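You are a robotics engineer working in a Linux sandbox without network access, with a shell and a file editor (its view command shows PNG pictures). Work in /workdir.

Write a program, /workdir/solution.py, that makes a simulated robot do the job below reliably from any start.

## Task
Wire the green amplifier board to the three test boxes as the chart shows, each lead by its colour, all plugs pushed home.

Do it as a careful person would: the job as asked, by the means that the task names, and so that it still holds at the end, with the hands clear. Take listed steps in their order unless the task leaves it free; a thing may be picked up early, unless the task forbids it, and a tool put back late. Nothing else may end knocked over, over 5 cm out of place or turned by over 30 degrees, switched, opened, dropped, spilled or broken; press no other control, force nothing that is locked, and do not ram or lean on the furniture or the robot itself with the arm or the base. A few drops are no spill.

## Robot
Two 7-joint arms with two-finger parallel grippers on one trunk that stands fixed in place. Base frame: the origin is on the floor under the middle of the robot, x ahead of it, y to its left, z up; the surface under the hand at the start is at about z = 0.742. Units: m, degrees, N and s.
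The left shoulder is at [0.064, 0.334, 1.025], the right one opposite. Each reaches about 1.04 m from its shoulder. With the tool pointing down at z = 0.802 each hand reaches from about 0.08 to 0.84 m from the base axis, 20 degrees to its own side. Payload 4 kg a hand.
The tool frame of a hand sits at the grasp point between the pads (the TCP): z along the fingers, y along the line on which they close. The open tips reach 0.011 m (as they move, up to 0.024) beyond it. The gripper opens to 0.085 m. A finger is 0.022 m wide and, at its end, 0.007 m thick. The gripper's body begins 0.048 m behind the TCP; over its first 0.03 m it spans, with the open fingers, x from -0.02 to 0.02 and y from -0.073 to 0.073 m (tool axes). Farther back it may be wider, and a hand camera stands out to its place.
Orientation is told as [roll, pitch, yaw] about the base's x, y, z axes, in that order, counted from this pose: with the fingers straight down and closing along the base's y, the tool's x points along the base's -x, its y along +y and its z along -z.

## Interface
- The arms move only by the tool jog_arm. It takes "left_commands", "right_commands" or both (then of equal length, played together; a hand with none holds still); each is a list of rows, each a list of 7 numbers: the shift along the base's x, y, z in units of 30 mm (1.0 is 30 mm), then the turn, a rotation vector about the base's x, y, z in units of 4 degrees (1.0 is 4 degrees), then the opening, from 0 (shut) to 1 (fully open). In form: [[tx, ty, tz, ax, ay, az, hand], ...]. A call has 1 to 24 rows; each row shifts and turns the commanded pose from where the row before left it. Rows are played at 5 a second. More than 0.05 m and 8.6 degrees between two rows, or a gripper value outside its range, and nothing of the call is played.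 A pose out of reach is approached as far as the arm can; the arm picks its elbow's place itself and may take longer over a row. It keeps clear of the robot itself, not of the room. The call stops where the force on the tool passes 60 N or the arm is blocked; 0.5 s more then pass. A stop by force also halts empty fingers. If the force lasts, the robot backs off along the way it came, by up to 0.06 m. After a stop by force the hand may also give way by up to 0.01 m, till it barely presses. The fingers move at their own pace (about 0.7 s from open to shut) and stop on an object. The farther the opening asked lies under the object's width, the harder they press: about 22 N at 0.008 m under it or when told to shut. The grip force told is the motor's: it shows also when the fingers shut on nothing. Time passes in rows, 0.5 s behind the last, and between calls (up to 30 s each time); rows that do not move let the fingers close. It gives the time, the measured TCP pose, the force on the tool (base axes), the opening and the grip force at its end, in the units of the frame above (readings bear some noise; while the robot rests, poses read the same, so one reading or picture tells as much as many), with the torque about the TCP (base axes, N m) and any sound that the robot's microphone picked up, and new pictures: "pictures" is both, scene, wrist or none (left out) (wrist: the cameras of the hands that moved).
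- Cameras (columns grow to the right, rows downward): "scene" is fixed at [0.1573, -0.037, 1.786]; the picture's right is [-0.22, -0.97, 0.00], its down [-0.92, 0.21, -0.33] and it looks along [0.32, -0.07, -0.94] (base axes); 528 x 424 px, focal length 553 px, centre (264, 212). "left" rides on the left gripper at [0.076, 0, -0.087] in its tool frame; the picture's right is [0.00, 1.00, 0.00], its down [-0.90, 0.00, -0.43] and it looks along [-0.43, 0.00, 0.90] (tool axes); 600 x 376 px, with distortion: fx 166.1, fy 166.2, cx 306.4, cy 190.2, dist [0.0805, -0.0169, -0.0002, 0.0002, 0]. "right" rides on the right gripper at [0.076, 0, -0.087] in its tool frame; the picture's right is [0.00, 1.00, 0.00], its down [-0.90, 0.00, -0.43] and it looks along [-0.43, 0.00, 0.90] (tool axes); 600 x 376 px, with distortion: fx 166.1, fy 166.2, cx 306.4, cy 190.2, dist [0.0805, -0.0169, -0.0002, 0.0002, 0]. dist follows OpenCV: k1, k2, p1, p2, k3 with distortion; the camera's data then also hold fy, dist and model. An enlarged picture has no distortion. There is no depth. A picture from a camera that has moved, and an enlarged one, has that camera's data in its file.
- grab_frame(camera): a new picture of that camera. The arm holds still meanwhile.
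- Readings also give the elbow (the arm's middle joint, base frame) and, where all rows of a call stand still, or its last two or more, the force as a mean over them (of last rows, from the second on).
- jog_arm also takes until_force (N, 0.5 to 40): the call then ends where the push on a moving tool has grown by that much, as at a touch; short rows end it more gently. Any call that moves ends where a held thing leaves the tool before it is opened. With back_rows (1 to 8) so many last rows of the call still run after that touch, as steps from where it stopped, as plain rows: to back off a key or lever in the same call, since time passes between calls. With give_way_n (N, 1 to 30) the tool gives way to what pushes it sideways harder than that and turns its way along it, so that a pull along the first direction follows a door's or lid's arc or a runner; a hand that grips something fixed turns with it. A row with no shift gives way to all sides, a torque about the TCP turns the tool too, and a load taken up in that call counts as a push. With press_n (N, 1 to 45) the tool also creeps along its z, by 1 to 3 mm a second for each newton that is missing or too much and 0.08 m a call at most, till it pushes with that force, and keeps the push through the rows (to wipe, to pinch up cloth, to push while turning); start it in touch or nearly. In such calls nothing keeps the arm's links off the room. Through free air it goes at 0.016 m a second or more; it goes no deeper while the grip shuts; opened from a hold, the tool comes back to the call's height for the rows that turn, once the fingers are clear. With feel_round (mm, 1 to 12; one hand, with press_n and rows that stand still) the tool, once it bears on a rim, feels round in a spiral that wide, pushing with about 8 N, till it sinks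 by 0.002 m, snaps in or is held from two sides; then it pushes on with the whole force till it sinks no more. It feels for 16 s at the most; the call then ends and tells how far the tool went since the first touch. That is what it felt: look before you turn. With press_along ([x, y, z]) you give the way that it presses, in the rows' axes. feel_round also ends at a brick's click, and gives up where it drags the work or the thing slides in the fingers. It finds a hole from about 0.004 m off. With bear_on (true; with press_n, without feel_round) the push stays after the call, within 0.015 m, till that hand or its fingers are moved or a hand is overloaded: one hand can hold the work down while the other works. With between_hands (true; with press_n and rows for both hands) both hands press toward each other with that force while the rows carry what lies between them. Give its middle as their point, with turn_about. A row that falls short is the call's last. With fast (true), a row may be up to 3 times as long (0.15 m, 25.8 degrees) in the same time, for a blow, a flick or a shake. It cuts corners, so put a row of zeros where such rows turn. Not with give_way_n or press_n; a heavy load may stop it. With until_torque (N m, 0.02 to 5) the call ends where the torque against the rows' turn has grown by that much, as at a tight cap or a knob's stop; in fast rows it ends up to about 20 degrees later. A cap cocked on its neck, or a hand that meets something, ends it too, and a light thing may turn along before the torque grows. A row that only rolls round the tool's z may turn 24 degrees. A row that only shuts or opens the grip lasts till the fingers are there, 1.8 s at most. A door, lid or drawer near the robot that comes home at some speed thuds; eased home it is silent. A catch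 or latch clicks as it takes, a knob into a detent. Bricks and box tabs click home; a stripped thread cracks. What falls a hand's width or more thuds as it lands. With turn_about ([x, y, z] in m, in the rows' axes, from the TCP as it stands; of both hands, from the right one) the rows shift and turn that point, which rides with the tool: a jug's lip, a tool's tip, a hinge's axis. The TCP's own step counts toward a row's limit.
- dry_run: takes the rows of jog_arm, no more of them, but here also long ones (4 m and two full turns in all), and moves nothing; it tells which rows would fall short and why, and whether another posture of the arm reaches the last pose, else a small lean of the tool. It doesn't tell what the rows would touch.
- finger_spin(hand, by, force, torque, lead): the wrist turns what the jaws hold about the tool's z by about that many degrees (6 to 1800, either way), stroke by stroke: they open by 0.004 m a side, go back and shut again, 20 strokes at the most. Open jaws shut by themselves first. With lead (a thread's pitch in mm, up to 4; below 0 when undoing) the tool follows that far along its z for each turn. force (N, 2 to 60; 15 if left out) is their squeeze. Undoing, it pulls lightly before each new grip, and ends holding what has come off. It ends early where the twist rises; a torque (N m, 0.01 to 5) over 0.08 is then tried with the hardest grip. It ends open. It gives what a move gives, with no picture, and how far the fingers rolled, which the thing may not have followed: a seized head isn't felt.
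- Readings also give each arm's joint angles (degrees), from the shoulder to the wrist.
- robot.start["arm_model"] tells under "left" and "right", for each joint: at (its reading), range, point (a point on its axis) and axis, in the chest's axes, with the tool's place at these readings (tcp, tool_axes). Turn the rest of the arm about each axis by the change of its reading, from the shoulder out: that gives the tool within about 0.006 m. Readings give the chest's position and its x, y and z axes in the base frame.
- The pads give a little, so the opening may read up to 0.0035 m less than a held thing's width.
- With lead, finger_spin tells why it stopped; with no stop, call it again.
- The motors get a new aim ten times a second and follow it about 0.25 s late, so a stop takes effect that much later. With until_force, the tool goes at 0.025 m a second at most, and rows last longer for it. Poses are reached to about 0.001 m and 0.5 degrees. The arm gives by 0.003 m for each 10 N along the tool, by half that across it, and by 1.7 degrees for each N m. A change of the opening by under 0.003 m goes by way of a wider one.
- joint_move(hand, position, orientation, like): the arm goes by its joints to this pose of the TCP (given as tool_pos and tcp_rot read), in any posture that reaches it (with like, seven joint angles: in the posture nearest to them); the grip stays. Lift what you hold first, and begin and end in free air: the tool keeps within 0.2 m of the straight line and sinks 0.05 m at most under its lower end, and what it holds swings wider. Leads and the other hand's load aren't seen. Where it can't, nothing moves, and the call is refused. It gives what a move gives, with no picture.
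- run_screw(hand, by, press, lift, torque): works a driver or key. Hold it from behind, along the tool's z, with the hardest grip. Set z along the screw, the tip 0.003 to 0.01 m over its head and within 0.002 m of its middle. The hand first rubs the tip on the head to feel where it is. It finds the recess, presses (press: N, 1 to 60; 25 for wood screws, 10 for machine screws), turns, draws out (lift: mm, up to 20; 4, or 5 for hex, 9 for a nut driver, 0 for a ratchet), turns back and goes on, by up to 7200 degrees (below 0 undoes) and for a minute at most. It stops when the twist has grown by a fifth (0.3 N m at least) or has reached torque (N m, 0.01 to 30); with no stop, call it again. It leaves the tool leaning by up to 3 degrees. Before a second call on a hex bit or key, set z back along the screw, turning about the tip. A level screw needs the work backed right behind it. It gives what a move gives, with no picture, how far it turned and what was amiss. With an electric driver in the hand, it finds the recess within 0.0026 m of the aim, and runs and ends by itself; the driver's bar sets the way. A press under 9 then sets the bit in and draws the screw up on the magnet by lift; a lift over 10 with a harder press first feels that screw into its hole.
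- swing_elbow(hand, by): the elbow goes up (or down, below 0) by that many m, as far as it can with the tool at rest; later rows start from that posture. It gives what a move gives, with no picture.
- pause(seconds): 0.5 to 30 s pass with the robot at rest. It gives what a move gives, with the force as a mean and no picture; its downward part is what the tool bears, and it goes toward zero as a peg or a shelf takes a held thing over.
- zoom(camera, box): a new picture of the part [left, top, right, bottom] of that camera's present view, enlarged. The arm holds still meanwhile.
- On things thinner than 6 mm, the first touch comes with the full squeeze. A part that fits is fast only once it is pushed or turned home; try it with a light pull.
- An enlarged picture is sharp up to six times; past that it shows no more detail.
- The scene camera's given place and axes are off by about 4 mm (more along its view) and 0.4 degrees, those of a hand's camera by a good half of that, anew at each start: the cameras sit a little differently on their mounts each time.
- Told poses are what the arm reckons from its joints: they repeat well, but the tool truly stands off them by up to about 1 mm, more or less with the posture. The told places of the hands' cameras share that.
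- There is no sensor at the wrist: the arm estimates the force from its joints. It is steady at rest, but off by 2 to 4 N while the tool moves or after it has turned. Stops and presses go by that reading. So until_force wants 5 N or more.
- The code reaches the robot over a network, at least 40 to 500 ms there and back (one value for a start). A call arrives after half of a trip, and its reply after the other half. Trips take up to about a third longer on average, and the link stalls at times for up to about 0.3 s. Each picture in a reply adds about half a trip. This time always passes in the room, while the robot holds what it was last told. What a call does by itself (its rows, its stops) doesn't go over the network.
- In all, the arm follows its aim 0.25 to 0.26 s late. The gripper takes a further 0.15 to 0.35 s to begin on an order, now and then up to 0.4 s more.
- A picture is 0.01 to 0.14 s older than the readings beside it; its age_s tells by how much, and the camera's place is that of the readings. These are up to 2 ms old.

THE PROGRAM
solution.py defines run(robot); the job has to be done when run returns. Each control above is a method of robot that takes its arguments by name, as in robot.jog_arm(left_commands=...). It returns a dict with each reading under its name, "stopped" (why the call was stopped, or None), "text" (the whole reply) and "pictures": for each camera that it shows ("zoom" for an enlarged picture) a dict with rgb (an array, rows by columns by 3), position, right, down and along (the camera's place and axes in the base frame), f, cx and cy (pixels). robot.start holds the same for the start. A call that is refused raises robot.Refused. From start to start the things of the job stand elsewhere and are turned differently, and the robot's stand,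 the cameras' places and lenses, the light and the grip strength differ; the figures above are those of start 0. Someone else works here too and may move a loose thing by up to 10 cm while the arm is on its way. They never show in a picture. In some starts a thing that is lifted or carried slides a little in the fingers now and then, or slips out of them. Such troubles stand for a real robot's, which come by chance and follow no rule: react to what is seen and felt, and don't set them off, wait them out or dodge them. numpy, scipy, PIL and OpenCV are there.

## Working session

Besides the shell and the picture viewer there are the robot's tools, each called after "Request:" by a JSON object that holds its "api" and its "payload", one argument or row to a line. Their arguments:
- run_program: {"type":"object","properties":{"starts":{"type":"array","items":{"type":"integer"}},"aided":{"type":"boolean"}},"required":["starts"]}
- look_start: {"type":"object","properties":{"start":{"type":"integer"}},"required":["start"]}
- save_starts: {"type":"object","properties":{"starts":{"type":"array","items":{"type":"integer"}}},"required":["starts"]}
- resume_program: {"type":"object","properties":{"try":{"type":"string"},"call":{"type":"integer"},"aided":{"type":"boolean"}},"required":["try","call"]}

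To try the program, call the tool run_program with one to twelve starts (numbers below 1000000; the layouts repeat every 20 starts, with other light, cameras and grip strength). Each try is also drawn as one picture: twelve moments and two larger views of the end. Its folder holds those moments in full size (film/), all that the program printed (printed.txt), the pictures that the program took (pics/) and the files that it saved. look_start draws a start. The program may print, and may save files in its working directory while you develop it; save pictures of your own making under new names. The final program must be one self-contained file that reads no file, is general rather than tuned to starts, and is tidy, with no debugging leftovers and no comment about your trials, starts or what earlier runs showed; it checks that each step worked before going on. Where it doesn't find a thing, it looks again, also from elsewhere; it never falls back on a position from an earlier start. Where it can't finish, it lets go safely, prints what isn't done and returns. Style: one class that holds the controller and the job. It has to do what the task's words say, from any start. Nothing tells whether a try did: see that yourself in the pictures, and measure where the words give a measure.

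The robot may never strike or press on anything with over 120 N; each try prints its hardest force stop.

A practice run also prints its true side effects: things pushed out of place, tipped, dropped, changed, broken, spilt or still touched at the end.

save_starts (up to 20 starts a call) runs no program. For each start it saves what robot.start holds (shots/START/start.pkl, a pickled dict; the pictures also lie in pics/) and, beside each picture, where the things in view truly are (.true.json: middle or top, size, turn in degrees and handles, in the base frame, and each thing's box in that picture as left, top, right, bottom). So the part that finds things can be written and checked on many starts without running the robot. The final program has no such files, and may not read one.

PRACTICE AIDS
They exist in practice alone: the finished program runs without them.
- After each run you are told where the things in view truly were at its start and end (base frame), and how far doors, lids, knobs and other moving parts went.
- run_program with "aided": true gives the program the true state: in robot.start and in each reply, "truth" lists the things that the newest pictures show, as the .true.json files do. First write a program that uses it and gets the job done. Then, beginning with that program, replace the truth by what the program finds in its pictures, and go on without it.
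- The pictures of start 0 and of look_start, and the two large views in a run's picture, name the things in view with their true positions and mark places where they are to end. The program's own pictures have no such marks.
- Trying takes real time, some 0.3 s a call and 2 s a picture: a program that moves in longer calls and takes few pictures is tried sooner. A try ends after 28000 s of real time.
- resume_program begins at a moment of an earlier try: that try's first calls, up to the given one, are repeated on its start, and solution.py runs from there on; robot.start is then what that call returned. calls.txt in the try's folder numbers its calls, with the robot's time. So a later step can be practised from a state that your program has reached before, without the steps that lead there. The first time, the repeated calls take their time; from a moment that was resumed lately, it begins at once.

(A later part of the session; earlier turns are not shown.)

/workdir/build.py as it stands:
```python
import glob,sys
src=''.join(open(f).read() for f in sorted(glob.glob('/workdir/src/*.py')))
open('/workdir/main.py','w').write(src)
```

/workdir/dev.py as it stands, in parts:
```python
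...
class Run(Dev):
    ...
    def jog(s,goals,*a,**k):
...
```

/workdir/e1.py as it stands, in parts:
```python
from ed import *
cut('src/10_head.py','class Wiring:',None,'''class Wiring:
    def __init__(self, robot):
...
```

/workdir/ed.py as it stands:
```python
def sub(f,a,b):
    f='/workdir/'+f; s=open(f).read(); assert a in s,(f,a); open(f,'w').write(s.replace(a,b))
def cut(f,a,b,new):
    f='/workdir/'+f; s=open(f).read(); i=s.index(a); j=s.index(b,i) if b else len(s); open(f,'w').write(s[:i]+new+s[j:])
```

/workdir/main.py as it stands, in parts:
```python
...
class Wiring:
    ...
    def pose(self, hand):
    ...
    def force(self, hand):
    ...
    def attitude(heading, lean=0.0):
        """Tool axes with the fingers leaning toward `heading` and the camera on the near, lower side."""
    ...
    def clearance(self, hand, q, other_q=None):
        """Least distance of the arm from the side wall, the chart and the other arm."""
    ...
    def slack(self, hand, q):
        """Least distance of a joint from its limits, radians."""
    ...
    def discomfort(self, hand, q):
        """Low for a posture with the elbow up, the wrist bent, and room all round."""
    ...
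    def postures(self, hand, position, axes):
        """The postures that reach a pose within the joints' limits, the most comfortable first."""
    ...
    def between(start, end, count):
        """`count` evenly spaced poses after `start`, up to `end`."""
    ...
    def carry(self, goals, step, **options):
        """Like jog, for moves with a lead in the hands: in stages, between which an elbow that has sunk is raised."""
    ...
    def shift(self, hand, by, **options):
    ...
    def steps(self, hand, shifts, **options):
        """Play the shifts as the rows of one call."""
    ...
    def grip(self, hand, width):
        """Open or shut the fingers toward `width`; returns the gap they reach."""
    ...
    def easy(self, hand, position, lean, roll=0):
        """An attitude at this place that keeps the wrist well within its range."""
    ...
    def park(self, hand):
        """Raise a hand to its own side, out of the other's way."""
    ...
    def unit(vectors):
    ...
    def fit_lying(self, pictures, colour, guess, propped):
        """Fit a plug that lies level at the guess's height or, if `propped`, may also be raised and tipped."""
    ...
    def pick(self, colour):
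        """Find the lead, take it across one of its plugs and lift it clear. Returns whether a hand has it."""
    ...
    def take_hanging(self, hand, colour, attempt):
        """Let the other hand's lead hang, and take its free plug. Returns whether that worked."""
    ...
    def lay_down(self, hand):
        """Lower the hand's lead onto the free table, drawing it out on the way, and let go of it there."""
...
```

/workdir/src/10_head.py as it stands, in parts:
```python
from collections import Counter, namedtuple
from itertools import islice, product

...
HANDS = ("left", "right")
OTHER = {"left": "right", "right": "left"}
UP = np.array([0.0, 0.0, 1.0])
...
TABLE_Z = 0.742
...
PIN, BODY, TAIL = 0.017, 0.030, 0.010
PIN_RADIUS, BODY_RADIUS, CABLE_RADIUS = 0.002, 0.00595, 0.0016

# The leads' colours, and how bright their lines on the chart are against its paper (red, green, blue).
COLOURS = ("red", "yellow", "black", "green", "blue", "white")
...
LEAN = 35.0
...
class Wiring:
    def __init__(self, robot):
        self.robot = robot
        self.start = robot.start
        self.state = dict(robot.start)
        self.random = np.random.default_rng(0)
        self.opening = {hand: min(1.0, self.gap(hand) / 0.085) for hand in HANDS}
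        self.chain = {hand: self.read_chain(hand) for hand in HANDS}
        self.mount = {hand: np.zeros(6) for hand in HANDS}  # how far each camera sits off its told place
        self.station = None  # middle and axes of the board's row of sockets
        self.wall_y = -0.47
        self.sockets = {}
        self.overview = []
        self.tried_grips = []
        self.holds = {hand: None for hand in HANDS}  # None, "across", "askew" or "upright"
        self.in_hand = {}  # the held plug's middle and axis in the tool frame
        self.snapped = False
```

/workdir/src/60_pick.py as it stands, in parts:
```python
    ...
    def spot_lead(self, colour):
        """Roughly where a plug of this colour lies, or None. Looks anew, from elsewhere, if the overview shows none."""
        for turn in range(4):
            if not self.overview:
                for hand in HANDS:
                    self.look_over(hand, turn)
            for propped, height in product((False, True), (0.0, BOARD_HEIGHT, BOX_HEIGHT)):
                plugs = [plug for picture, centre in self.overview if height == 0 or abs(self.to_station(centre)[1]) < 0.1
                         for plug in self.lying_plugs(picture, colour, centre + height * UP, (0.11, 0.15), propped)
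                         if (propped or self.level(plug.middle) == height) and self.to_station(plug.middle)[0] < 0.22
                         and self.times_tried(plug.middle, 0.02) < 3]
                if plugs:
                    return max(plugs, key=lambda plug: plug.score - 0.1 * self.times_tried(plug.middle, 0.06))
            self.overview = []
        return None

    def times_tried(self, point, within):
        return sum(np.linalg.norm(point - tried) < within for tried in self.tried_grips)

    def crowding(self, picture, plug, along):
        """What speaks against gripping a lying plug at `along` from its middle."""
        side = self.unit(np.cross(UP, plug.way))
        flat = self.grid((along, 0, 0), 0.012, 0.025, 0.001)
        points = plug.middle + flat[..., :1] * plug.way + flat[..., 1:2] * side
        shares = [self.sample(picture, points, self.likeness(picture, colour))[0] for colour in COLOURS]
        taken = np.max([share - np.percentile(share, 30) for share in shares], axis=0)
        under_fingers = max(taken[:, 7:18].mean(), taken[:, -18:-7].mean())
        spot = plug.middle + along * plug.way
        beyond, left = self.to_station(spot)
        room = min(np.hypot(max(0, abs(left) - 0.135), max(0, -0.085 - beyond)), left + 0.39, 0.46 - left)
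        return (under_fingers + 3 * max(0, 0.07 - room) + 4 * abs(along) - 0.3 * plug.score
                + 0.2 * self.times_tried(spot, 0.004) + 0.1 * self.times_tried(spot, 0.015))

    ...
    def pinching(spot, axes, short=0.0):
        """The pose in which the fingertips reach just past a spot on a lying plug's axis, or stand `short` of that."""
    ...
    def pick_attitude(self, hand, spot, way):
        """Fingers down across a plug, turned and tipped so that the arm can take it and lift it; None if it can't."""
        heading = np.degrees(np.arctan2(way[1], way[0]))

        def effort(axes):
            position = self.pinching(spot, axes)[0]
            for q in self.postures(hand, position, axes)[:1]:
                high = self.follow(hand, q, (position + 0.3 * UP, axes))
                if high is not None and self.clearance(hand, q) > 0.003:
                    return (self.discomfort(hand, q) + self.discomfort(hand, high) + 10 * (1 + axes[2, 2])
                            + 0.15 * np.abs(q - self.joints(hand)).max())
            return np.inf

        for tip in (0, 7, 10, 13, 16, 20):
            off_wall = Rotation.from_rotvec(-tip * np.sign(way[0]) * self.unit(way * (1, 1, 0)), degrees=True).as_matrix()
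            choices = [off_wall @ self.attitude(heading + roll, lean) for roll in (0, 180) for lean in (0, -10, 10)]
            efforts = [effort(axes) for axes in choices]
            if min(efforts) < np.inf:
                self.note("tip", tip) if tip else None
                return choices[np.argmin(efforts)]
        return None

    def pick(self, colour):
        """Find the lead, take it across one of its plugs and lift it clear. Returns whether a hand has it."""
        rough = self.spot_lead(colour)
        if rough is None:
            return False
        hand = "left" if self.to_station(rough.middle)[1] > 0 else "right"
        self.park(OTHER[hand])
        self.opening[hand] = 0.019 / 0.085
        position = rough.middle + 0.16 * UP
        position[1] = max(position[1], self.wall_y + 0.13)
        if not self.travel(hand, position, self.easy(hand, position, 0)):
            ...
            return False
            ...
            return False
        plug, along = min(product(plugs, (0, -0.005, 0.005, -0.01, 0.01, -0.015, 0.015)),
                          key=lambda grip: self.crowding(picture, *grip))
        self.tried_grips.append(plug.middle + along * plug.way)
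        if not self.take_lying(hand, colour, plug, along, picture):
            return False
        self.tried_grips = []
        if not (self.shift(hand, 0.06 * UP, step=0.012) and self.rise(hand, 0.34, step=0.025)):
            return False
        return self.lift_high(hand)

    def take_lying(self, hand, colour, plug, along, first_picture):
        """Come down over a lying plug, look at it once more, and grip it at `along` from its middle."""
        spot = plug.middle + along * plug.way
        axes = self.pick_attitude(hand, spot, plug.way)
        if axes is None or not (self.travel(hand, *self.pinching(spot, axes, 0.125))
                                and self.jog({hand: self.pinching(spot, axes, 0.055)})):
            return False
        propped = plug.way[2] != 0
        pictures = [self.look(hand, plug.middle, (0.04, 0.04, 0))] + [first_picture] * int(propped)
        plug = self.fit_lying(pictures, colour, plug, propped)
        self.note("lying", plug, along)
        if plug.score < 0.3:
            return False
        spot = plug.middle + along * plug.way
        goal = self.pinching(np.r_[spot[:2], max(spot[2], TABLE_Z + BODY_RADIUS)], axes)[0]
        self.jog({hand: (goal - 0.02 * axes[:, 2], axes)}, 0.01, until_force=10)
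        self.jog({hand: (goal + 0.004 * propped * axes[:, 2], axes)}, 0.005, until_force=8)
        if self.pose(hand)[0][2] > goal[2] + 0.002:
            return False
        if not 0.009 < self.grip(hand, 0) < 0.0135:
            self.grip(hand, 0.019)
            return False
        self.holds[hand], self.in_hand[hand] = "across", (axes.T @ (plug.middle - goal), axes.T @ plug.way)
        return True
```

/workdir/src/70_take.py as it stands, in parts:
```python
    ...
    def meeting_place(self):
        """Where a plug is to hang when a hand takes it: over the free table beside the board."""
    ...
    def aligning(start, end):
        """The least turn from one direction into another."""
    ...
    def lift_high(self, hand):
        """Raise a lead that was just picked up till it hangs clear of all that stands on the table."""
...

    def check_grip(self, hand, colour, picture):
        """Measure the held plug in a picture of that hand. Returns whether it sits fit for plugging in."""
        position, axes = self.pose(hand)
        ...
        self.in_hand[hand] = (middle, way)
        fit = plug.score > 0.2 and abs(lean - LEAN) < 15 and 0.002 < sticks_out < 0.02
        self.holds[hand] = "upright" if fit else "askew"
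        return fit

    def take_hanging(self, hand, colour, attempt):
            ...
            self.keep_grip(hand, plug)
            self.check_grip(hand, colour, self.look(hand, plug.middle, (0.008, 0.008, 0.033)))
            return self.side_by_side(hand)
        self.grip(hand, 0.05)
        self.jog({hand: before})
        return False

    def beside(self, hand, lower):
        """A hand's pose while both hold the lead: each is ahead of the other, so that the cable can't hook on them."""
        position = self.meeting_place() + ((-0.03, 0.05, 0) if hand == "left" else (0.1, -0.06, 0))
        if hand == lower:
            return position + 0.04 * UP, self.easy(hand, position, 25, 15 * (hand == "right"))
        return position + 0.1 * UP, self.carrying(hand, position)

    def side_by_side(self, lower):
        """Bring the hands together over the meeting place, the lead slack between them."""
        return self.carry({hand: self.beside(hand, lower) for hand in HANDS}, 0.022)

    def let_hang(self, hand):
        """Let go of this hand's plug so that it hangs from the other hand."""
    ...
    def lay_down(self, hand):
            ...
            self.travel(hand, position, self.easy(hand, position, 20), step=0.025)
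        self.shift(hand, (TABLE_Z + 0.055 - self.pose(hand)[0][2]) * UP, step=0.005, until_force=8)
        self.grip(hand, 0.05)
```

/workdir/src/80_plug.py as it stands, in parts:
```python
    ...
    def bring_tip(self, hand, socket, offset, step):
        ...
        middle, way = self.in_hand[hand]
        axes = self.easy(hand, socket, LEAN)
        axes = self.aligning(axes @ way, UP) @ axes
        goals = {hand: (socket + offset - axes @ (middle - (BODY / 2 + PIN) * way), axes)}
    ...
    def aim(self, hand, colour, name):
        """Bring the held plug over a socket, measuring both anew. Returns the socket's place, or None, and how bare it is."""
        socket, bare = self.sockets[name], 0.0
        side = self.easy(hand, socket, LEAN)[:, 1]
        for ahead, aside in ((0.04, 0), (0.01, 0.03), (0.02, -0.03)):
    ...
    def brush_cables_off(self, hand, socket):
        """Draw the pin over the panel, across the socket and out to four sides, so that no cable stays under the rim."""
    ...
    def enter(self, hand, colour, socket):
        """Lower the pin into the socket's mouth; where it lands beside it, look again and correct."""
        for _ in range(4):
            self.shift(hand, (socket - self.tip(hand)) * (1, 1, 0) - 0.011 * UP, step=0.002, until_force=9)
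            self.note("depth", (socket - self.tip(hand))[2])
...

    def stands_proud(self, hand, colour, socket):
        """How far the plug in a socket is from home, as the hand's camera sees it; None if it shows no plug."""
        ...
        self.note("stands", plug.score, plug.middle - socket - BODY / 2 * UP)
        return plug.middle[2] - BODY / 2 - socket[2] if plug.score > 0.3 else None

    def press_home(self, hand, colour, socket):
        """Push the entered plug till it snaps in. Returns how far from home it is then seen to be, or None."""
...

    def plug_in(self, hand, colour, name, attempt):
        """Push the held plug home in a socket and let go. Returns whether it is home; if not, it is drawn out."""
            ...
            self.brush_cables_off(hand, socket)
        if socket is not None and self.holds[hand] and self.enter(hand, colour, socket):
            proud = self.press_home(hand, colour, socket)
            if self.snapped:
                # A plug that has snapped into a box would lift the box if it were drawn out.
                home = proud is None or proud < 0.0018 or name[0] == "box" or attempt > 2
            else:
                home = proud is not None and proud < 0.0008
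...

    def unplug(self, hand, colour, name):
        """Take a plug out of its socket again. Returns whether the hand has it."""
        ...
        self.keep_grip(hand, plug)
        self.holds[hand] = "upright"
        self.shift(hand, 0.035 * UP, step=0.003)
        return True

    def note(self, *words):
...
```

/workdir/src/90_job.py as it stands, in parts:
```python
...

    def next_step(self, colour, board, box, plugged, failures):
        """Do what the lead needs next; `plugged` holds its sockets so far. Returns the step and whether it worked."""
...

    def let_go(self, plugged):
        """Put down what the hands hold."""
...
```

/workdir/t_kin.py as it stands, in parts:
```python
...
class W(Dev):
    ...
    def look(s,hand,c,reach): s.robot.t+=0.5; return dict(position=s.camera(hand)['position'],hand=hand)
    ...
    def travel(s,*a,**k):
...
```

```bash
cd /workdir && cp -r src old/src020 && PYTHONPATH=. python3 - <<'E'
from ed import *
# ---- picking
f='src/60_pick.py'
sub(f,'''        return (under_fingers + 3 * max(0, 0.07 - room) + 4 * abs(along) - 0.3 * plug.score''','''        return (under_fingers + 3 * max(0, 0.07 - room) + 1200 * along ** 2 - 0.3 * plug.score''')
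sub(f,'''                self.note("tip", tip) if tip else None
''','')
cut(f,'''        plug, along = min(product(plugs''',None,'''        plug, along = min(product(plugs, (0, -0.005, 0.005, -0.01, 0.01, -0.015, 0.015)),
                          key=lambda grip: self.crowding(picture, *grip))
        self.tried_grips.append(plug.middle + along * plug.way)
        if not self.take_lying(hand, colour, plug, along, picture):
            self.draw_out(hand, colour, min(plugs, key=lambda plug: self.crowding(picture, plug, PIN_GRIP)), picture)
            return False
        self.tried_grips = []
        if not (self.shift(hand, 0.06 * UP, step=0.012) and self.rise(hand, 0.34, step=0.025)):
            return False
        return self.lift_high(hand)

    def take_lying(self, hand, colour, plug, along, first_picture):
        """Come down over a lying plug, look at it once more, and grip it at `along` from its middle."""
        width = 2 * (PIN_RADIUS if along == PIN_GRIP else BODY_RADIUS)
        self.opening[hand] = (width + 0.007) / 0.085
        spot = plug.middle + along * plug.way
        axes = self.pick_attitude(hand, spot, plug.way)
        if axes is None or not (self.rise(hand, 0.12) and self.travel(hand, *self.pinching(spot, axes, 0.125))
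                                and self.jog({hand: self.pinching(spot, axes, 0.055)})):
            return False
        propped = plug.way[2] != 0
        pictures = [self.look(hand, plug.middle, (0.04, 0.04, 0))] + [first_picture] * int(propped)
        plug = self.fit_lying(pictures, colour, plug, propped)
        self.note("lying", plug, along)
        if plug.score < 0.3:
            return False
        spot = plug.middle + along * plug.way
        goal = self.pinching(np.r_[spot[:2], max(spot[2], TABLE_Z + BODY_RADIUS)], axes)[0]
        self.jog({hand: (goal - 0.02 * axes[:, 2], axes)}, 0.01, until_force=10)
        self.jog({hand: (goal + 0.004 * propped * axes[:, 2], axes)}, 0.005, until_force=8)
        if self.pose(hand)[0][2] > goal[2] + 0.002:
            return False
        if not width - 0.003 < self.grip(hand, 0) < width + 0.0016:
            self.grip(hand, width + 0.007)
            return False
        self.holds[hand], self.in_hand[hand] = "across", (axes.T @ (plug.middle - goal), axes.T @ plug.way)
        return True

    def draw_out(self, hand, colour, plug, picture):
        """Draw a plug that lies too close to other things to a freer place, by its pin."""
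        level = self.unit(plug.way * (1, 1, 0))
        shifts = [-0.045 * Rotation.from_euler("z", turn, degrees=True).apply(level) for turn in (0, -45, 45, -80, 80)]
        by = min(shifts, key=lambda by: self.crowding(picture, plug._replace(middle=plug.middle + by), -0.01))
        if self.take_lying(hand, colour, plug, PIN_GRIP, picture):
            self.steps(hand, [0.006 * UP] * 2 + [by / 5] * 5 + [-0.005 * UP] * 2, until_force=12)
            self.grip(hand, 0.012)
''')
sub('src/10_head.py','''PIN_RADIUS, BODY_RADIUS, CABLE_RADIUS = 0.002, 0.00595, 0.0016
''','''PIN_RADIUS, BODY_RADIUS, CABLE_RADIUS = 0.002, 0.00595, 0.0016
PIN_GRIP = -0.0285  # from a plug's middle to where the fingers hold only its pin
''')
sub(f,'''            self.overview = []
        return None
''','''            self.overview = []
            for hand in HANDS * (turn == 1):
                self.shake_off(hand)
        return None
''')
# ---- hand-over
f='src/70_take.py'
sub(f,'''    def check_grip(self, hand, colour, picture):
        """Measure the held plug in a picture of that hand. Returns whether it sits fit for plugging in."""''','''    def check_grip(self, hand, colour, picture, leeway=22):
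        """Measure the held plug in a picture of that hand. Returns whether it sits fit for plugging in."""''')
sub(f,'abs(lean - LEAN) < 15 and','abs(lean - LEAN) < leeway and')
sub(f,'''            self.check_grip(hand, colour, self.look(hand, plug.middle, (0.008, 0.008, 0.033)))
            return self.side_by_side(hand)
        self.grip(hand, 0.05)
        self.jog({hand: before})
        return False
''','''            self.check_grip(hand, colour, self.look(hand, plug.middle, (0.008, 0.008, 0.033)), 14)
            if self.draw_ahead(hand) and self.side_by_side(hand):
                return True
            if not self.holds[holder]:
                return False
        self.grip(hand, 0.05)
        self.shift(hand, before[0] - goal[0])
        return False

    def draw_ahead(self, lower):
        """Swing the straight cable away from the lower hand, so that it can't fall over that hand when it goes slack."""
        upper = OTHER[lower]
        (low, low_axes), (high, high_axes) = self.pose(lower), self.pose(upper)
        rise = high + high_axes @ self.in_hand[upper][0] - low - low_axes @ self.in_hand[lower][0]
        apart = self.beside(upper, lower)[0] - self.beside(lower, lower)[0]
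        ahead = self.unit(self.unit(apart * (1, 1, 0)) + self.unit(low_axes[:, 2] * (1, 1, 0)))
        for tilt, share in ((np.radians(20), 0.97), (np.radians(40), 0.93)):
            change = share * np.linalg.norm(rise) * (np.sin(tilt) * ahead + np.cos(tilt) * UP) - rise
            goals = {lower: (low - 0.35 * change, low_axes), upper: (high + 0.65 * change, high_axes)}
            if not self.carry(goals, 0.02, until_force=12):
                return False
        return True
''')
sub(f,'''for hand in HANDS}, 0.022)

    def let_hang''','''for hand in HANDS}, 0.022, until_force=12)

    def let_hang''')
sub(f,'''        self.grip(hand, 0.05)

    # ------''' if False else '''step=0.005, until_force=8)
        self.grip(hand, 0.05)
''','''step=0.005, until_force=8)
        self.grip(hand, 0.05)
        self.shake_off(hand)

    def shake_off(self, hand):
        """Tip the empty hand over the free table, with either side down, so that a lead that hangs on it slides off."""
        position = self.meeting_place() + (0.06, 0.05, 0.07)
        self.park(OTHER[hand])
        self.rise(hand, 0.19)
        for side in ((1, 1, 1), (-1, -1, 1)):
            self.travel(hand, position, self.easy(hand, position, 65, 15 if hand == "right" else -30) * side)
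        self.park(hand)
''')
# ---- plugging
f='src/80_plug.py'
sub(f,'''        axes = self.easy(hand, socket, LEAN)
        axes = self.aligning(axes @ way, UP) @ axes''','''        axes = self.easy(hand, socket, LEAN, self.roll)
        axes = self.aligning(axes @ way, UP) @ axes''')
sub(f,'side = self.easy(hand, socket, LEAN)[:, 1]','side = self.easy(hand, socket, LEAN, self.roll)[:, 1]')
sub('src/10_head.py','''        self.snapped = False

''','''        self.roll = 0.0  # how far the hand that plugs in is turned to the left of its easy heading
        self.snapped = False

''')
cut(f,'''        for _ in range(4):
            self.shift(hand, (socket - self.tip(hand)) * (1, 1, 0)''','''    def stands_proud''','''        ahead = self.unit(self.pose(hand)[1][:, 2] * (1, 1, 0))
        for nudge in (-0.002, 0.002, -0.003, 0.003, 0):
            self.shift(hand, -0.012 * UP, step=0.002, until_force=9)
            self.note("depth", (socket - self.tip(hand))[2])
            if not self.holds[hand] or (socket - self.tip(hand))[2] > 0.0026:
                return bool(self.holds[hand])
            picture = self.look(hand, socket + 0.025 * UP, (0.01, 0.01, 0.032))
            if not self.check_grip(hand, colour, picture):
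                return False
            eye, tip = picture["position"], self.tip(hand)
            landed = eye + (tip - eye) * (socket[2] - eye[2]) / (tip[2] - eye[2])
            self.note("missed by", landed - socket, tip - socket)
            middle, way = self.in_hand[hand]
            self.in_hand[hand] = (middle + self.pose(hand)[1].T @ (landed - tip), way)
            # Along the line of sight a small miss can't be seen; there the pin tries to either side in turn.
            unseen = abs((landed - socket) @ ahead) < 0.0025
            goal = socket + unseen * ((landed - socket) @ ahead + nudge) * ahead
            self.shift(hand, 0.005 * UP)
            self.shift(hand, goal + 0.005 * UP - self.tip(hand), step=0.003)
        return False

''')
sub(f,'''        if socket is not None and self.holds[hand] and self.enter''','''        if socket is not None and self.holds[hand] and self.enter''')
sub(f,'if plug.score > 0.3 else None','if plug.score > 0.26 else None')
sub(f,'''    def plug_in(self''','''    def hold_down(self, hand, name):
        """Press on the box behind a socket, so that it stays put while a plug is drawn out. Returns whether the hand does."""
        spot = (self.sockets[name] + self.sockets["box", name[1] ^ 1]) / 2 + 0.052 * self.station[1][:, 0]
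        self.grip(hand, 0.005)

        def effort(axes):
            return min((self.discomfort(hand, q) for q in self.postures(hand, spot - 0.024 * axes[:, 2], axes)[:3]
                        if self.clearance(hand, q) > -0.005), default=np.inf)

        axes = min((self.attitude(heading, lean) * side for heading in (-50, -70, -90) for lean in (25, 35)
                    for side in ((1, 1, 1), (-1, -1, 1))), key=effort)
        self.note("hold", effort(axes), axes[:, 2], axes[:, 0])
        if effort(axes) == np.inf or not (self.travel(hand, spot - 0.17 * axes[:, 2], axes)
                                          and self.jog({hand: (spot - 0.036 * axes[:, 2], axes)}, 0.01, until_force=12)):
            return False
        self.shift(hand, -0.016 * UP, step=0.004, until_force=8)
        self.steps(hand, np.zeros((6, 3)), press_n=22, press_along=[0, 0, -1], bear_on=True)
        return self.force(hand)[2] > 12

    def plug_in(self''')
E
sed -n 1,200p src/80_plug.py | grep -n "def plug_in" ; python3 build.py && python3 -c "import main"; cat t_kin.py | head -70
```

```text
131:    def plug_in(self, hand, colour, name, attempt):
from dev import *
import json,glob
from t_lie import truth
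FAIL=float(os.environ.get('FAIL',0))
class Kin:
    """kinematic stand-in for the robot"""
    class Refused(Exception): pass
    def __init__(s,n):
        s.start=pickle.load(open(f'/workdir/shots/{n}/start.pkl','rb')); s.m=Wiring(s); s.q={h:s.m.joints(h) for h in HANDS}; s.t=0; s.gaps={h:0.085 for h in HANDS}; s.worst={}; s.w=None; s.jm=0
    def reply(s):
        r={'stopped':None,'clock':round(s.t,1),'text':''}
        for h in HANDS:
            p,R=s.m.forward(h,s.q[h])[:2]
            r.update({h+'_tool_pos':p.round(4).tolist(),h+'_tcp_rot':Rotation.from_matrix(R@FINGERS_DOWN).as_euler('xyz',degrees=True).round(1).tolist(),h+'_joint angles':np.degrees(s.q[h]).tolist(),h+'_finger_gap':s.gaps[h],h+'_contact_force':[0,0,0],h+'_elbow':s.m.forward(h,s.q[h])[2][3]})
        return r
    def check(s):
        import inspect
        where='/'.join([f.function for f in inspect.stack(0) if f.function not in('check','jog_arm','joint_move','call','jog','shift','swing','travel','<module>','work','wire','sim','carry','grip','next_step','steps')][:2])
        for h in HANDS:
            c=s.w.clearance(h,s.q[h],s.q[OTHER[h]]); sl=s.w.slack(h,s.q[h])
            for k,v in(('clear',c),('slack '+h,sl),('j6 '+h,abs(s.q[h][5]))):
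                if v<s.worst.get((where,k),(9,))[0]: s.worst[where,k]=(v,s.w.colour,np.degrees(s.q[h]).round().astype(int).tolist())
    def jog_arm(s,**a):
        rows={h:a[h+'_commands'] for h in HANDS if h+'_commands' in a}; P={h:list(s.m.forward(h,s.q[h])[:2]) for h in rows}
        for i in range(len(list(rows.values())[0])):
            for h in rows:
                r=np.array(rows[h][i],float); P[h][0]=P[h][0]+r[:3]*0.03; P[h][1]=Rotation.from_rotvec(r[3:6]*4,degrees=True).as_matrix()@P[h][1]
                q=s.m.inverse(h,s.q[h],*P[h])
                if q is None: s.worst['UNREACH',h]=(-1,s.w.colour,P[h][0])
                else: s.q[h]=q
                s.gaps[h]=max(0.012,r[6]*0.085) if r[6]>0 or s.w.holds[h] or s.w.random.random()>FAIL else 0
            s.t+=0.2
            if i%2==0: s.check()
        s.t+=0.9; return s.reply()
    def joint_move(s,hand,position,orientation,like):
        q0=s.q[hand]; q1=np.radians(like); s.t+=1.5+np.abs(q1-q0).max()*2.6; s.jm+=1
        for q in np.linspace(q0,q1,8): s.q[hand]=q; s.check()
        return s.reply()
    def swing_elbow(s,hand,by):
        q=s.q[hand]; P=s.m.forward(hand,q)[:2]
        for _ in range(150):
            n=np.linalg.svd(s.m.forward(hand,q)[3])[2][-1]; z=s.m.forward(hand,q)[2][3][2]
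            c=[s.m.inverse(hand,q+sg*0.04*n,*P) for sg in(1,-1)]; c=[x for x in c if x is not None and s.m.slack(hand,x)>0.05]
            if not c: print('   elbow stuck',np.degrees(q).round(),P[0].round(3),s.w.holds); break
            b=max(c,key=lambda x:s.m.forward(hand,x)[2][3][2])
            if s.m.forward(hand,b)[2][3][2]<=z+2e-5: break
            q=b
        s.q[hand]=q; s.jm+=100; s.t+=2; return s.reply()
    def pause(s,seconds): s.t+=seconds; return s.reply()
class W(Dev):
    verbose=False; colour=''
    def look(s,hand,c,reach): s.robot.t+=0.5; return dict(position=s.camera(hand)['position'],hand=hand)
    def locate_station(s):
        s.station=(np.r_[s.B,0.777],np.eye(3)); s.wall_y=s.B[1]-0.403; return s.travel('left',(0.52,-0.05,1.0),s.attitude(0,12))
    def rings_in_view(s,p): return {}
    def survey(s):
        super().survey()
        for i in range(6):
            s.sockets['board',i]=s.from_station(0,(2.5-i)*PITCH,0.777); s.sockets['box',i]=s.from_station(0.07,(1-i//2)*0.092+(0.5-i%2)*PITCH,0.797)
        return True
    def wiring_in_view(s,p): return [('red',1,0),('yellow',0,2),('black',4,1),('green',2,3),('blue',3,4),('white',5,5)]
    def note(s,*a):
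        if a[0]=='STEP' and not a[3] and not FAIL: print('   FAIL',*a)
        if a[0]=='tip': print('   tip',*a[1:])
        if a[0]=='take' and a[2]>3: print('   take',*a[1:],s.way.round(2),s.holds)
    def press_home(s,hand,c,socket): s.shift(hand,socket-0.017*UP-s.tip(hand)); return 0.0
    def level(s,p): return 0.0
    def lying_plugs(s,p,colour,c,reach,propped=False):
        s.colour=colour
        return [pl for pl in s.P[colour] if (np.abs(pl.middle-c)[:2]<np.array(reach)+0.02).all()]
```

```bash
cd /workdir && PYTHONPATH=. python3 - <<'E'
from ed import *
f='src/80_plug.py'
sub(f,'''        for nudge in (-0.002, 0.002, -0.003, 0.003, 0):
            self.shift(hand, -0.012 * UP, step=0.002, until_force=9)
''','''        goal, nudges = socket, cycle((-0.0022, 0.0044))
        for _ in range(5):
            self.shift(hand, (goal - self.tip(hand)) * (1, 1, 0) - 0.012 * UP, step=0.002, until_force=9)
''')
sub(f,'''            unseen = abs((landed - socket) @ ahead) < 0.0025
            goal = socket + unseen * ((landed - socket) @ ahead + nudge) * ahead
''','''            miss = (landed - socket) @ ahead
            goal = socket + (miss + next(nudges)) * ahead if abs(miss) < 0.0025 else socket
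''')
sub('src/10_head.py','import islice, product','import cycle, islice, product')
sub('src/10_head.py','''        self.sockets = {}
''','''        self.sockets = {}
        self.filled = {}  # for each socket that holds a plug, whether that is fully home
''')
cut(f,'    def plug_in(self','    def unplug(','''    def plug_in(self, hand, colour, name, attempt):
        """Push the held plug home in a socket and let go. Returns whether it is in; if not, it is drawn out."""
        # Turned to the left, the hand throws the slack cable away from a box's socket; but it needs room on the right.
        roomy = name[0] == "box" and all(row != "box" or index < name[1] for row, index in self.filled)
        self.roll = ((35, 15, 45) if roomy else (0, -10, 10))[attempt % 3]
        self.snapped = False
        socket, bare = self.aim(hand, colour, name)
        if socket is not None and (bare < 0.7 or attempt > 0):
            self.brush_cables_off(hand, socket)
        if socket is not None and self.holds[hand] and self.enter(hand, colour, socket):
            proud = self.press_home(hand, colour, socket)
            home = self.snapped if proud is None else proud < (0.0013 if self.snapped else 0.0008)
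            if home or self.snapped and (attempt > 4 or name[0] == "box" and not self.hold_down(OTHER[hand], name)):
                self.filled[name] = home
                self.grip(hand, 0.024)
                self.shift(hand, -0.05 * self.pose(hand)[1][:, 2], step=0.015)
                for free in HANDS:
                    if not self.holds[free]:
                        self.park(free)
                return True
        self.rise(hand, 0.125, step=0.005)
        return False

''')
sub(f,'''        self.holds[hand] = "upright"
        self.shift(hand, 0.035 * UP, step=0.003)
''','''        self.holds[hand] = "upright"
        self.shift(hand, 0.035 * UP, step=0.003)
        del self.filled[name]
''')
f='src/90_job.py'
cut(f,'    def next_step(','    def let_go(','''    def next_step(self, colour, board, box, failures):
        """Do what the lead needs next. Returns the step and whether it worked."""
        holders = [hand for hand in HANDS if self.holds[hand]]
        poor = [hand for grip in ("across", "askew") for hand in HANDS if self.holds[hand] == grip]
        if board in self.filled:
            if self.holds["right"] == "upright":
                return "box", self.plug_in("right", colour, box, failures["box"])
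            self.grip("right", 0.03)
            return "unplug", self.unplug("left", colour, board)
        if not holders:
            return "pick", self.pick(colour)
        if len(holders) == 1:
            if failures["take"] % 3 == 2:
                self.lay_down(holders[0])
                return "take", False
            return "take", self.take_hanging(OTHER[holders[0]], colour, failures["take"])
        if poor:
            return "let go", self.let_hang(poor[0])
        return "board", self.plug_in("left", colour, board, failures["board"])

    def wire(self, colour, board, box):
        """Bring one lead into its two sockets, the board's first. Returns whether both plugs are home."""
        failures = Counter()
        self.tried_grips = []
        for _ in range(40):
            step, worked = self.next_step(colour, board, box, failures)
            self.note("STEP", colour, step, worked, self.holds)
            if box in self.filled:
                return self.filled[board] and self.filled[box]
            if not worked:
                failures[step] += 1
                self.overview = []
                for hand in HANDS:
                    if not self.holds[hand]:
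                        self.park(hand)
                if failures[step] >= 7:
                    break
        self.let_go(board in self.filled)
        return False

''')
E
python3 build.py; sed -n 70,200p t_kin.py
```

```text
        return [pl for pl in s.P[colour] if (np.abs(pl.middle-c)[:2]<np.array(reach)+0.02).all()]
    def likeness(s,*a): return None
    def sample(s,p,pts,im=None): return np.zeros(pts.shape[:2]),None
    def hanging_guesses(s,*a): return []
    def triangulate_plug(s,*a): return Plug(0.5 if s.random.random()>FAIL*3 else 0,s.hang,s.way)
    def find_hanging(s,hand,colour):
        s.hang=s.meeting_place()+s.random.uniform(-1,1,3)*0.025; a=s.random.uniform(0,6.3); s.way=s.unit(np.r_[0.5*np.cos(a),0.5*np.sin(a),1]+(0.3*s.unit(s.pose(OTHER[hand])[1][:,2]*[1,1,0]) if s.holds[OTHER[hand]]=='upright' else 0)); r=super().find_hanging(hand,colour)
        if r is None: print('no hang',hand,colour)
        return r
    def fit_plug(s,p,colour,g,*a): return g._replace(score=0.6)
    def find_ring(s,p,c,r): return c,0.9
    def travel(s,*a,**k):
        r=super().travel(*a,**k)
        if not r: print('travel failed',s.colour,a[0],a[1],sys._getframe(1).f_code.co_name)
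        return r
BOARD={0:(.45,-.17),1:(.6,-.12),2:(.45,-.07),3:(.6,-.17),5:(.55,-.07),7:(.55,-.17),8:(.45,-.17),9:(.55,-.07),12:(.55,-.17),13:(.55,-.07),14:(.65,-.07),17:(.6,-.07),18:(.65,-.07),19:(.55,-.07)}
def sim(n):
    k=Kin(n); w=W(k); k.w=w; w.random=np.random.default_rng(n+int(os.environ.get('SEED',0))); w.B=np.array(BOARD[n])
    if os.path.exists(f'runs/010_start{n}/station.pk'): w.B=L(f'runs/010_start{n}/station.pk')[0][:2]
    w.P={c:[] for c in COLOURS}
    for t in truth(n):
        y=(t['yaw']-90)%360; y=-40 if 60<y<300 else y; y=np.radians(y)
        w.P[t['name'].split()[0]].append(Plug(0.5,np.array(t['centre']),np.array([np.cos(y),np.sin(y),0])))
    y=np.radians(np.random.default_rng(n).uniform(-35,35) if n!=2 else -2)
    w.P['white']=[Plug(0.5,np.r_[w.B+([-0.03,-0.32] if n!=2 else [0.02,-0.351]),0.747],np.array([np.cos(y),np.sin(y),0]))]
    t0=time.time(); w.work()
    print('==',n,w.B,'t',round(k.t),'joint moves',k.jm,'last',w.colour,w.holds,f'cpu {time.time()-t0:.0f}')
    for (where,kind),v in k.worst.items():
        if where and v[0]<(0.004 if kind=='clear' else 0.1 if 'slack' in kind else 0.1): print('   ',where,kind,round(v[0],3),*v[1:])
if __name__=='__main__':
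    for n in sys.argv[1:]: sim(int(n))
```

```bash
cd /workdir && python3 - <<'E'
s=open('t_kin.py').read()
s=s.replace("s.shift(hand,socket-0.017*UP-s.tip(hand)); return 0.0","s.shift(hand,socket-0.017*UP-s.tip(hand)); s.snapped=True; return 0.003*(s.random.random()<float(os.environ.get('PROUD',0)))\n    def force(s,h): return np.array([0,0,20.*(sys._getframe(1).f_code.co_name=='hold_down')])")
s=s.replace("if a[0]=='tip': print('   tip',*a[1:])","if a[0]=='hold' and (a[1]>1 or os.environ.get('V')): print('   hold',s.colour,*a[1:])")
open('t_kin.py','w').write(s)
E
export OMP_NUM_THREADS=1; (python3 t_kin.py 0 14 5 2>&1 | cut -c1-200) & (V=1 PROUD=0.5 python3 t_kin.py 2 3 2>&1 | cut -c1-200 > /tmp/b.txt); wait; cat /tmp/b.txt
```

```text
All six leads are plugged in.
== 0 [ 0.45 -0.17] t 815 joint moves 1210 last black {'left': None, 'right': None} cpu 16
travel failed  left [ 0.713  -0.0721  0.957 ] survey
travel failed  left [ 0.6901 -0.0225  0.957 ] survey
travel failed  left [ 0.6441 -0.0629  0.937 ] survey
travel failed  left [ 0.6919 -0.0675  0.977 ] survey
travel failed  right [ 0.6998 -0.0472  0.957 ] survey
   FAIL STEP blue take False {'left': None, 'right': 'upright'}
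   take (-60, 35.0) inf [-0.24 -0.01  0.97] {'left': None, 'right': 'upright'}
   FAIL STEP blue take False {'left': None, 'right': 'upright'}
   FAIL STEP blue take False {'left': None, 'right': None}
All six leads are plugged in.
== 14 [ 0.648 -0.072] t 925 joint moves 1512 last black {'left': None, 'right': None} cpu 14
    plug_in clear -0.013 white [-9, 59, 2, 63, -51, 69, -65]
    rise/park clear -0.022 white [-9, 56, 3, 62, -50, 73, -68]
    park/plug_in clear -0.018 white [-8, 47, 5, 68, -49, 73, -74]
    UNREACH right -1 blue [0.6015 0.0903 1.1272]
   FAIL STEP green take False {'left': 'across', 'right': None}
   take (-60, 35.0) inf [-0.3   0.2   0.93] {'left': None, 'right': 'upright'}
   FAIL STEP green take False {'left': None, 'right': 'upright'}
   FAIL STEP green take False {'left': None, 'right': None}
   FAIL STEP green take False {'left': None, 'right': 'upright'}
travel failed green right [0.5284 0.0822 1.1732] <genexpr>
   take (-60, 35.0) inf [0.45 0.43 0.78] {'left': None, 'right': 'upright'}
   FAIL STEP green take False {'left': None, 'right': 'upright'}
   FAIL STEP green take False {'left': None, 'right': None}
   take (-60, 35.0) inf [0.55 0.18 0.81] {'left': None, 'right': 'upright'}
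   FAIL STEP green take False {'left': None, 'right': 'upright'}
   elbow stuck [ -1.  13. -21. 120. -10.  17. 179.] [0.503 0.146 0.965] {'left': 'upright', 'right': 'across'}
   FAIL STEP black take False {'left': None, 'right': 'upright'}
   take (-60, 35.0) inf [-0.22 -0.04  0.97] {'left': None, 'right': 'upright'}
   FAIL STEP black take False {'left': None, 'right': 'upright'}
   FAIL STEP black take False {'left': None, 'right': None}
   FAIL STEP black take False {'left': None, 'right': 'upright'}
travel failed black right [0.5287 0.0808 1.1739] <genexpr>
   take (-60, 35.0) inf [ 0.28 -0.23  0.93] {'left': None, 'right': 'upright'}
   FAIL STEP black take False {'left': None, 'right': 'upright'}
   FAIL STEP black take False {'left': None, 'right': None}
   take (-60, 35.0) inf [-0.29  0.23  0.93] {'left': None, 'right': 'upright'}
   FAIL STEP black take False {'left': None, 'right': 'upright'}
Not done: the green lead, the black lead
== 5 [ 0.55 -0.07] t 1390 joint moves 2842 last black {'left': None, 'right': None} cpu 20
    park slack right 0.052 black [33, 54, 9, 5, -20, 110, -140]
    <genexpr>/take_hanging slack right 0.052 black [33, 54, 9, 5, -20, 110, -140]
    take_hanging slack right 0.052 black [33, 54, 9, 5, -20, 110, -140]
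    draw_ahead/take_hanging slack left -0.14 white [-6, 9, -24, 121, -14, 20, 183]
    draw_ahead/take_hanging slack right 0.052 black [33, 54, 9, 5, -20, 110, -140]
    side_by_side/take_hanging slack left 0.009 white [-2, 8, -21, 121, -8, 21, 174]
    side_by_side/take_hanging j6 left 0.001 green [-39, -19, -52, 133, -45, 0, 27]
    let_hang slack left 0.055 green [-127, -12, -172, 132, 95, 46, -137]
    UNREACH right -1 black [0.6017 0.0763 1.1281]
    shake_off/lay_down slack right -1.045 green [27, 49, 8, 77, -84, 64, -235]
    park/shake_off slack right -1.125 green [25, 47, 9, 76, -79, 68, -239]
   hold red inf [ 0.2717 -0.3237 -0.9063] [-0.5826  0.6943 -0.4226]
   FAIL STEP yellow board False {'left': 'upright', 'right': 'upright'}
   FAIL STEP yellow board False {'left': 'upright', 'right': 'upright'}
   FAIL STEP yellow board False {'left': 'upright', 'right': 'upright'}
   FAIL STEP green take False {'left': None, 'right': 'upright'}
   take (-60, 35.0) inf [0.53 0.29 0.8 ] {'left': None, 'right': 'upright'}
   FAIL STEP green take False {'left': None, 'right': 'upright'}
   FAIL STEP green take False {'left': None, 'right': None}
   FAIL STEP green board False {'left': 'upright', 'right': 'upright'}
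   hold green 2.15115127411055 [ 0.     -0.5736 -0.8192] [-0.      0.8192 -0.5736]
   FAIL STEP green box False {'left': None, 'right': 'upright'}
   hold green 2.0962471162726044 [ 0.     -0.5736 -0.8192] [-0.      0.8192 -0.5736]
   FAIL STEP green box False {'left': None, 'right': 'upright'}
   hold green 2.206752209945666 [ 0.     -0.5736 -0.8192] [-0.      0.8192 -0.5736]
   FAIL STEP green box False {'left': None, 'right': 'upright'}
   hold blue inf [ 0.2717 -0.3237 -0.9063] [-0.5826  0.6943 -0.4226]
   FAIL STEP white board False {'left': 'upright', 'right': 'upright'}
   FAIL STEP white board False {'left': 'upright', 'right': 'upright'}
   FAIL STEP white board False {'left': 'upright', 'right': 'upright'}
   FAIL STEP white board False {'left': 'upright', 'right': 'upright'}
   hold white 2.001283089715727 [ 0.     -0.5736 -0.8192] [-0.      0.8192 -0.5736]
   FAIL STEP white box False {'left': None, 'right': 'upright'}
   FAIL STEP black take False {'left': None, 'right': 'upright'}
   take (-60, 35.0) inf [0.13 0.59 0.8 ] {'left': None, 'right': 'upright'}
   FAIL STEP black take False {'left': None, 'right': 'upright'}
   FAIL STEP black take False {'left': None, 'right': None}
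   FAIL STEP black take False {'left': None, 'right': 'upright'}
travel failed black right [0.5289 0.081  1.1739] <genexpr>
   take (-60, 35.0) inf [0.05 0.59 0.81] {'left': None, 'right': 'upright'}
   FAIL STEP black take False {'left': None, 'right': 'upright'}
   FAIL STEP black take False {'left': None, 'right': None}
   take (-60, 35.0) inf [0.16 0.59 0.79] {'left': None, 'right': 'upright'}
   FAIL STEP black take False {'left': None, 'right': 'upright'}
Not done: the red lead, the blue lead, the black lead
== 2 [ 0.45 -0.07] t 1825 joint moves 1538 last black {'left': None, 'right': None} cpu 23
    take_hanging slack left 0.062 black [4, 15, -16, 108, -7, 34, 171]
    draw_ahead/take_hanging slack left 0.061 black [7, 19, -14, 105, -7, 33, 171]
    side_by_side/take_hanging j6 left 0.033 black [-38, -23, -53, 134, -22, 2, 2]
    enter/plug_in clear 0.002 white [-16, 44, -9, 105, -53, 51, -42]
    press_home/plug_in clear -0.0 white [-16, 46, -9, 105, -54, 50, -41]
    rise/park clear -0.004 white [-12, 30, 3, 120, -70, 50, -41]
    park/plug_in clear 0.002 white [-9, 19, 7, 117, -59, 52, -61]
    hold_down/plug_in clear -0.0 white [-16, 46, -9, 105, -54, 50, -41]
    rise/plug_in clear 0.001 white [-16, 45, -9, 105, -54, 50, -41]
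    brush_cables_off/plug_in slack left 0.098 yellow [51, 38, -6, 139, 135, 45, 6]
    brush_cables_off/plug_in j6 left 0.02 green [76, 36, 30, 118, 97, 1, 50]
    UNREACH right -1 black [0.5685 0.0811 1.1663]
travel failed  left [ 0.6647 -0.1744  0.957 ] survey
travel failed  left [ 0.6491 -0.122   0.957 ] survey
travel failed  left [ 0.5978 -0.1554  0.937 ] survey
travel failed  left [ 0.6445 -0.1668  0.977 ] survey
   elbow stuck [ 18.  19. -11. 106.  -7.  34. 175.] [0.486 0.069 0.955] {'left': 'upright', 'right': 'across'}
   FAIL STEP yellow board False {'left': 'upright', 'right': 'upright'}
   hold yellow inf [ 0.2717 -0.3237 -0.9063] [-0.5826  0.6943 -0.4226]
   FAIL STEP green board False {'left': 'upright', 'right': 'upright'}
   FAIL STEP blue board False {'left': 'upright', 'right': 'upright'}
   FAIL STEP white board False {'left': 'upright', 'right': 'upright'}
   FAIL STEP white board False {'left': 'upright', 'right': 'upright'}
   FAIL STEP white board False {'left': 'upright', 'right': 'upright'}
   hold white inf [ 0.2717 -0.3237 -0.9063] [-0.5826  0.6943 -0.4226]
Not done: the yellow lead, the white lead
== 3 [ 0.6  -0.17] t 1067 joint moves 1607 last black {'left': None, 'right': None} cpu 14
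    draw_ahead/take_hanging slack left -0.032 red [16, 15, -12, 108, -8, 36, 177]
    side_by_side/take_hanging slack left 0.08 red [19, 14, -10, 109, -5, 36, 170]
```

```bash
cd /workdir && cp src/80_plug.py old/80_plug_holddown.py && PYTHONPATH=. python3 - <<'E'
from ed import *
f='src/70_take.py'
cut(f,'    def draw_ahead(self','    def beside(','''    def held_middle(self, hand, pose):
        return pose[0] + pose[1] @ self.in_hand[hand][0]

    def draw_ahead(self, lower):
        """Swing the straight cable away from the lower hand, so that it can't fall over that hand when it goes slack."""
        upper, end = OTHER[lower], self.beside(lower, lower)
        high, axes = self.pose(upper)
        length = np.linalg.norm(self.held_middle(upper, (high, axes)) - self.held_middle(lower, self.pose(lower)))
        ahead = self.unit(self.unit((self.beside(upper, lower)[0] - end[0]) * (1, 1, 0))
                          + 0.6 * self.unit(end[1][:, 2] * (1, 1, 0)))
        axes = axes if self.holds[upper] == "across" else self.easy(upper, high, 25)
        for pose, tilt, share in zip(self.between(self.pose(lower), end, 2), np.radians((20, 40)), (0.97, 0.93)):
            middle = self.held_middle(lower, pose) + share * length * (np.sin(tilt) * ahead + np.cos(tilt) * UP)
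            if not self.carry({lower: pose, upper: (middle - axes @ self.in_hand[upper][0], axes)}, 0.02, until_force=12):
                return False
        return True

''')
sub(f,'((-0.03, 0.05, 0) if hand == "left" else (0.1, -0.06, 0))','((-0.06, 0.05, 0) if hand == "left" else (0.08, -0.06, 0))')
sub(f,'return position + 0.04 * UP, self.easy','return position + 0.03 * UP, self.easy')
sub(f,'''        for side in ((1, 1, 1), (-1, -1, 1)):
            self.travel(hand, position, self.easy(hand, position, 65, 15 if hand == "right" else -30) * side)
''','''        for roll, side in ((0, (1, 1, 1)), (15, (-1, -1, 1))):
            self.travel(hand, position, self.easy(hand, position, 65, roll - 30 * (hand == "left")) * side)
''')
f='src/80_plug.py'
cut(f,'    def hold_down(','    def plug_in(','')
sub(f,'''            if home or self.snapped and (attempt > 4 or name[0] == "box" and not self.hold_down(OTHER[hand], name)):
''','''            # A plug that has snapped into a box would lift the box if it were drawn out.
            if home or self.snapped and (attempt > 4 or name[0] == "box"):
''')
sub(f,'''                for free in HANDS:
                    if not self.holds[free]:
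                        self.park(free)
''','''                self.park(hand)
''')
E
python3 build.py; export OMP_NUM_THREADS=1; (python3 t_kin.py 0 14 5 17 2>&1 | cut -c1-200 | grep -v survey) & (python3 t_kin.py 2 3 7 1 2>&1 | cut -c1-200 | grep -v survey > /tmp/b.txt); wait; cat /tmp/b.txt
```

```text
All six leads are plugged in.
== 0 [ 0.45 -0.17] t 814 joint moves 1110 last black {'left': None, 'right': None} cpu 11
All six leads are plugged in.
== 14 [ 0.648 -0.072] t 778 joint moves 1208 last black {'left': None, 'right': None} cpu 11
All six leads are plugged in.
== 5 [ 0.55 -0.07] t 825 joint moves 2111 last black {'left': None, 'right': None} cpu 9
    <genexpr>/take_hanging slack right 0.099 white [14, 30, -1, 34, -24, 111, -51]
    plug_in clear -0.015 white [-11, 49, -1, 86, -52, 62, -52]
    rise/park clear -0.024 white [-12, 45, 0, 85, -51, 66, -56]
    park/plug_in clear -0.019 white [-10, 36, 3, 88, -48, 68, -65]
All six leads are plugged in.
== 17 [ 0.596 -0.072] t 808 joint moves 1510 last black {'left': None, 'right': None} cpu 10
    plug_in clear -0.014 white [-10, 53, 2, 76, -53, 65, -58]
    rise/park clear -0.023 white [-10, 50, 3, 75, -51, 69, -61]
    park/plug_in clear -0.019 white [-9, 41, 5, 79, -49, 70, -68]
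   take (-20, 60.0) 4.311964971236353 [0.48 0.19 0.86] {'left': None, 'right': 'upright'}
All six leads are plugged in.
== 2 [ 0.45 -0.07] t 817 joint moves 1309 last black {'left': None, 'right': None} cpu 13
All six leads are plugged in.
== 3 [ 0.6  -0.17] t 790 joint moves 909 last black {'left': None, 'right': None} cpu 10
All six leads are plugged in.
== 7 [ 0.55 -0.17] t 819 joint moves 1109 last black {'left': None, 'right': None} cpu 11
   take (0, 60.0) 3.214459665196152 [0.44 0.39 0.81] {'left': None, 'right': 'upright'}
All six leads are plugged in.
== 1 [ 0.6  -0.12] t 830 joint moves 612 last black {'left': None, 'right': None} cpu 10
    plug_in clear -0.008 white [-14, 53, 2, 78, -53, 65, -57]
    rise/park clear -0.017 white [-14, 49, 3, 76, -51, 69, -61]
    park/plug_in clear -0.012 white [-13, 40, 6, 80, -49, 70, -68]
```

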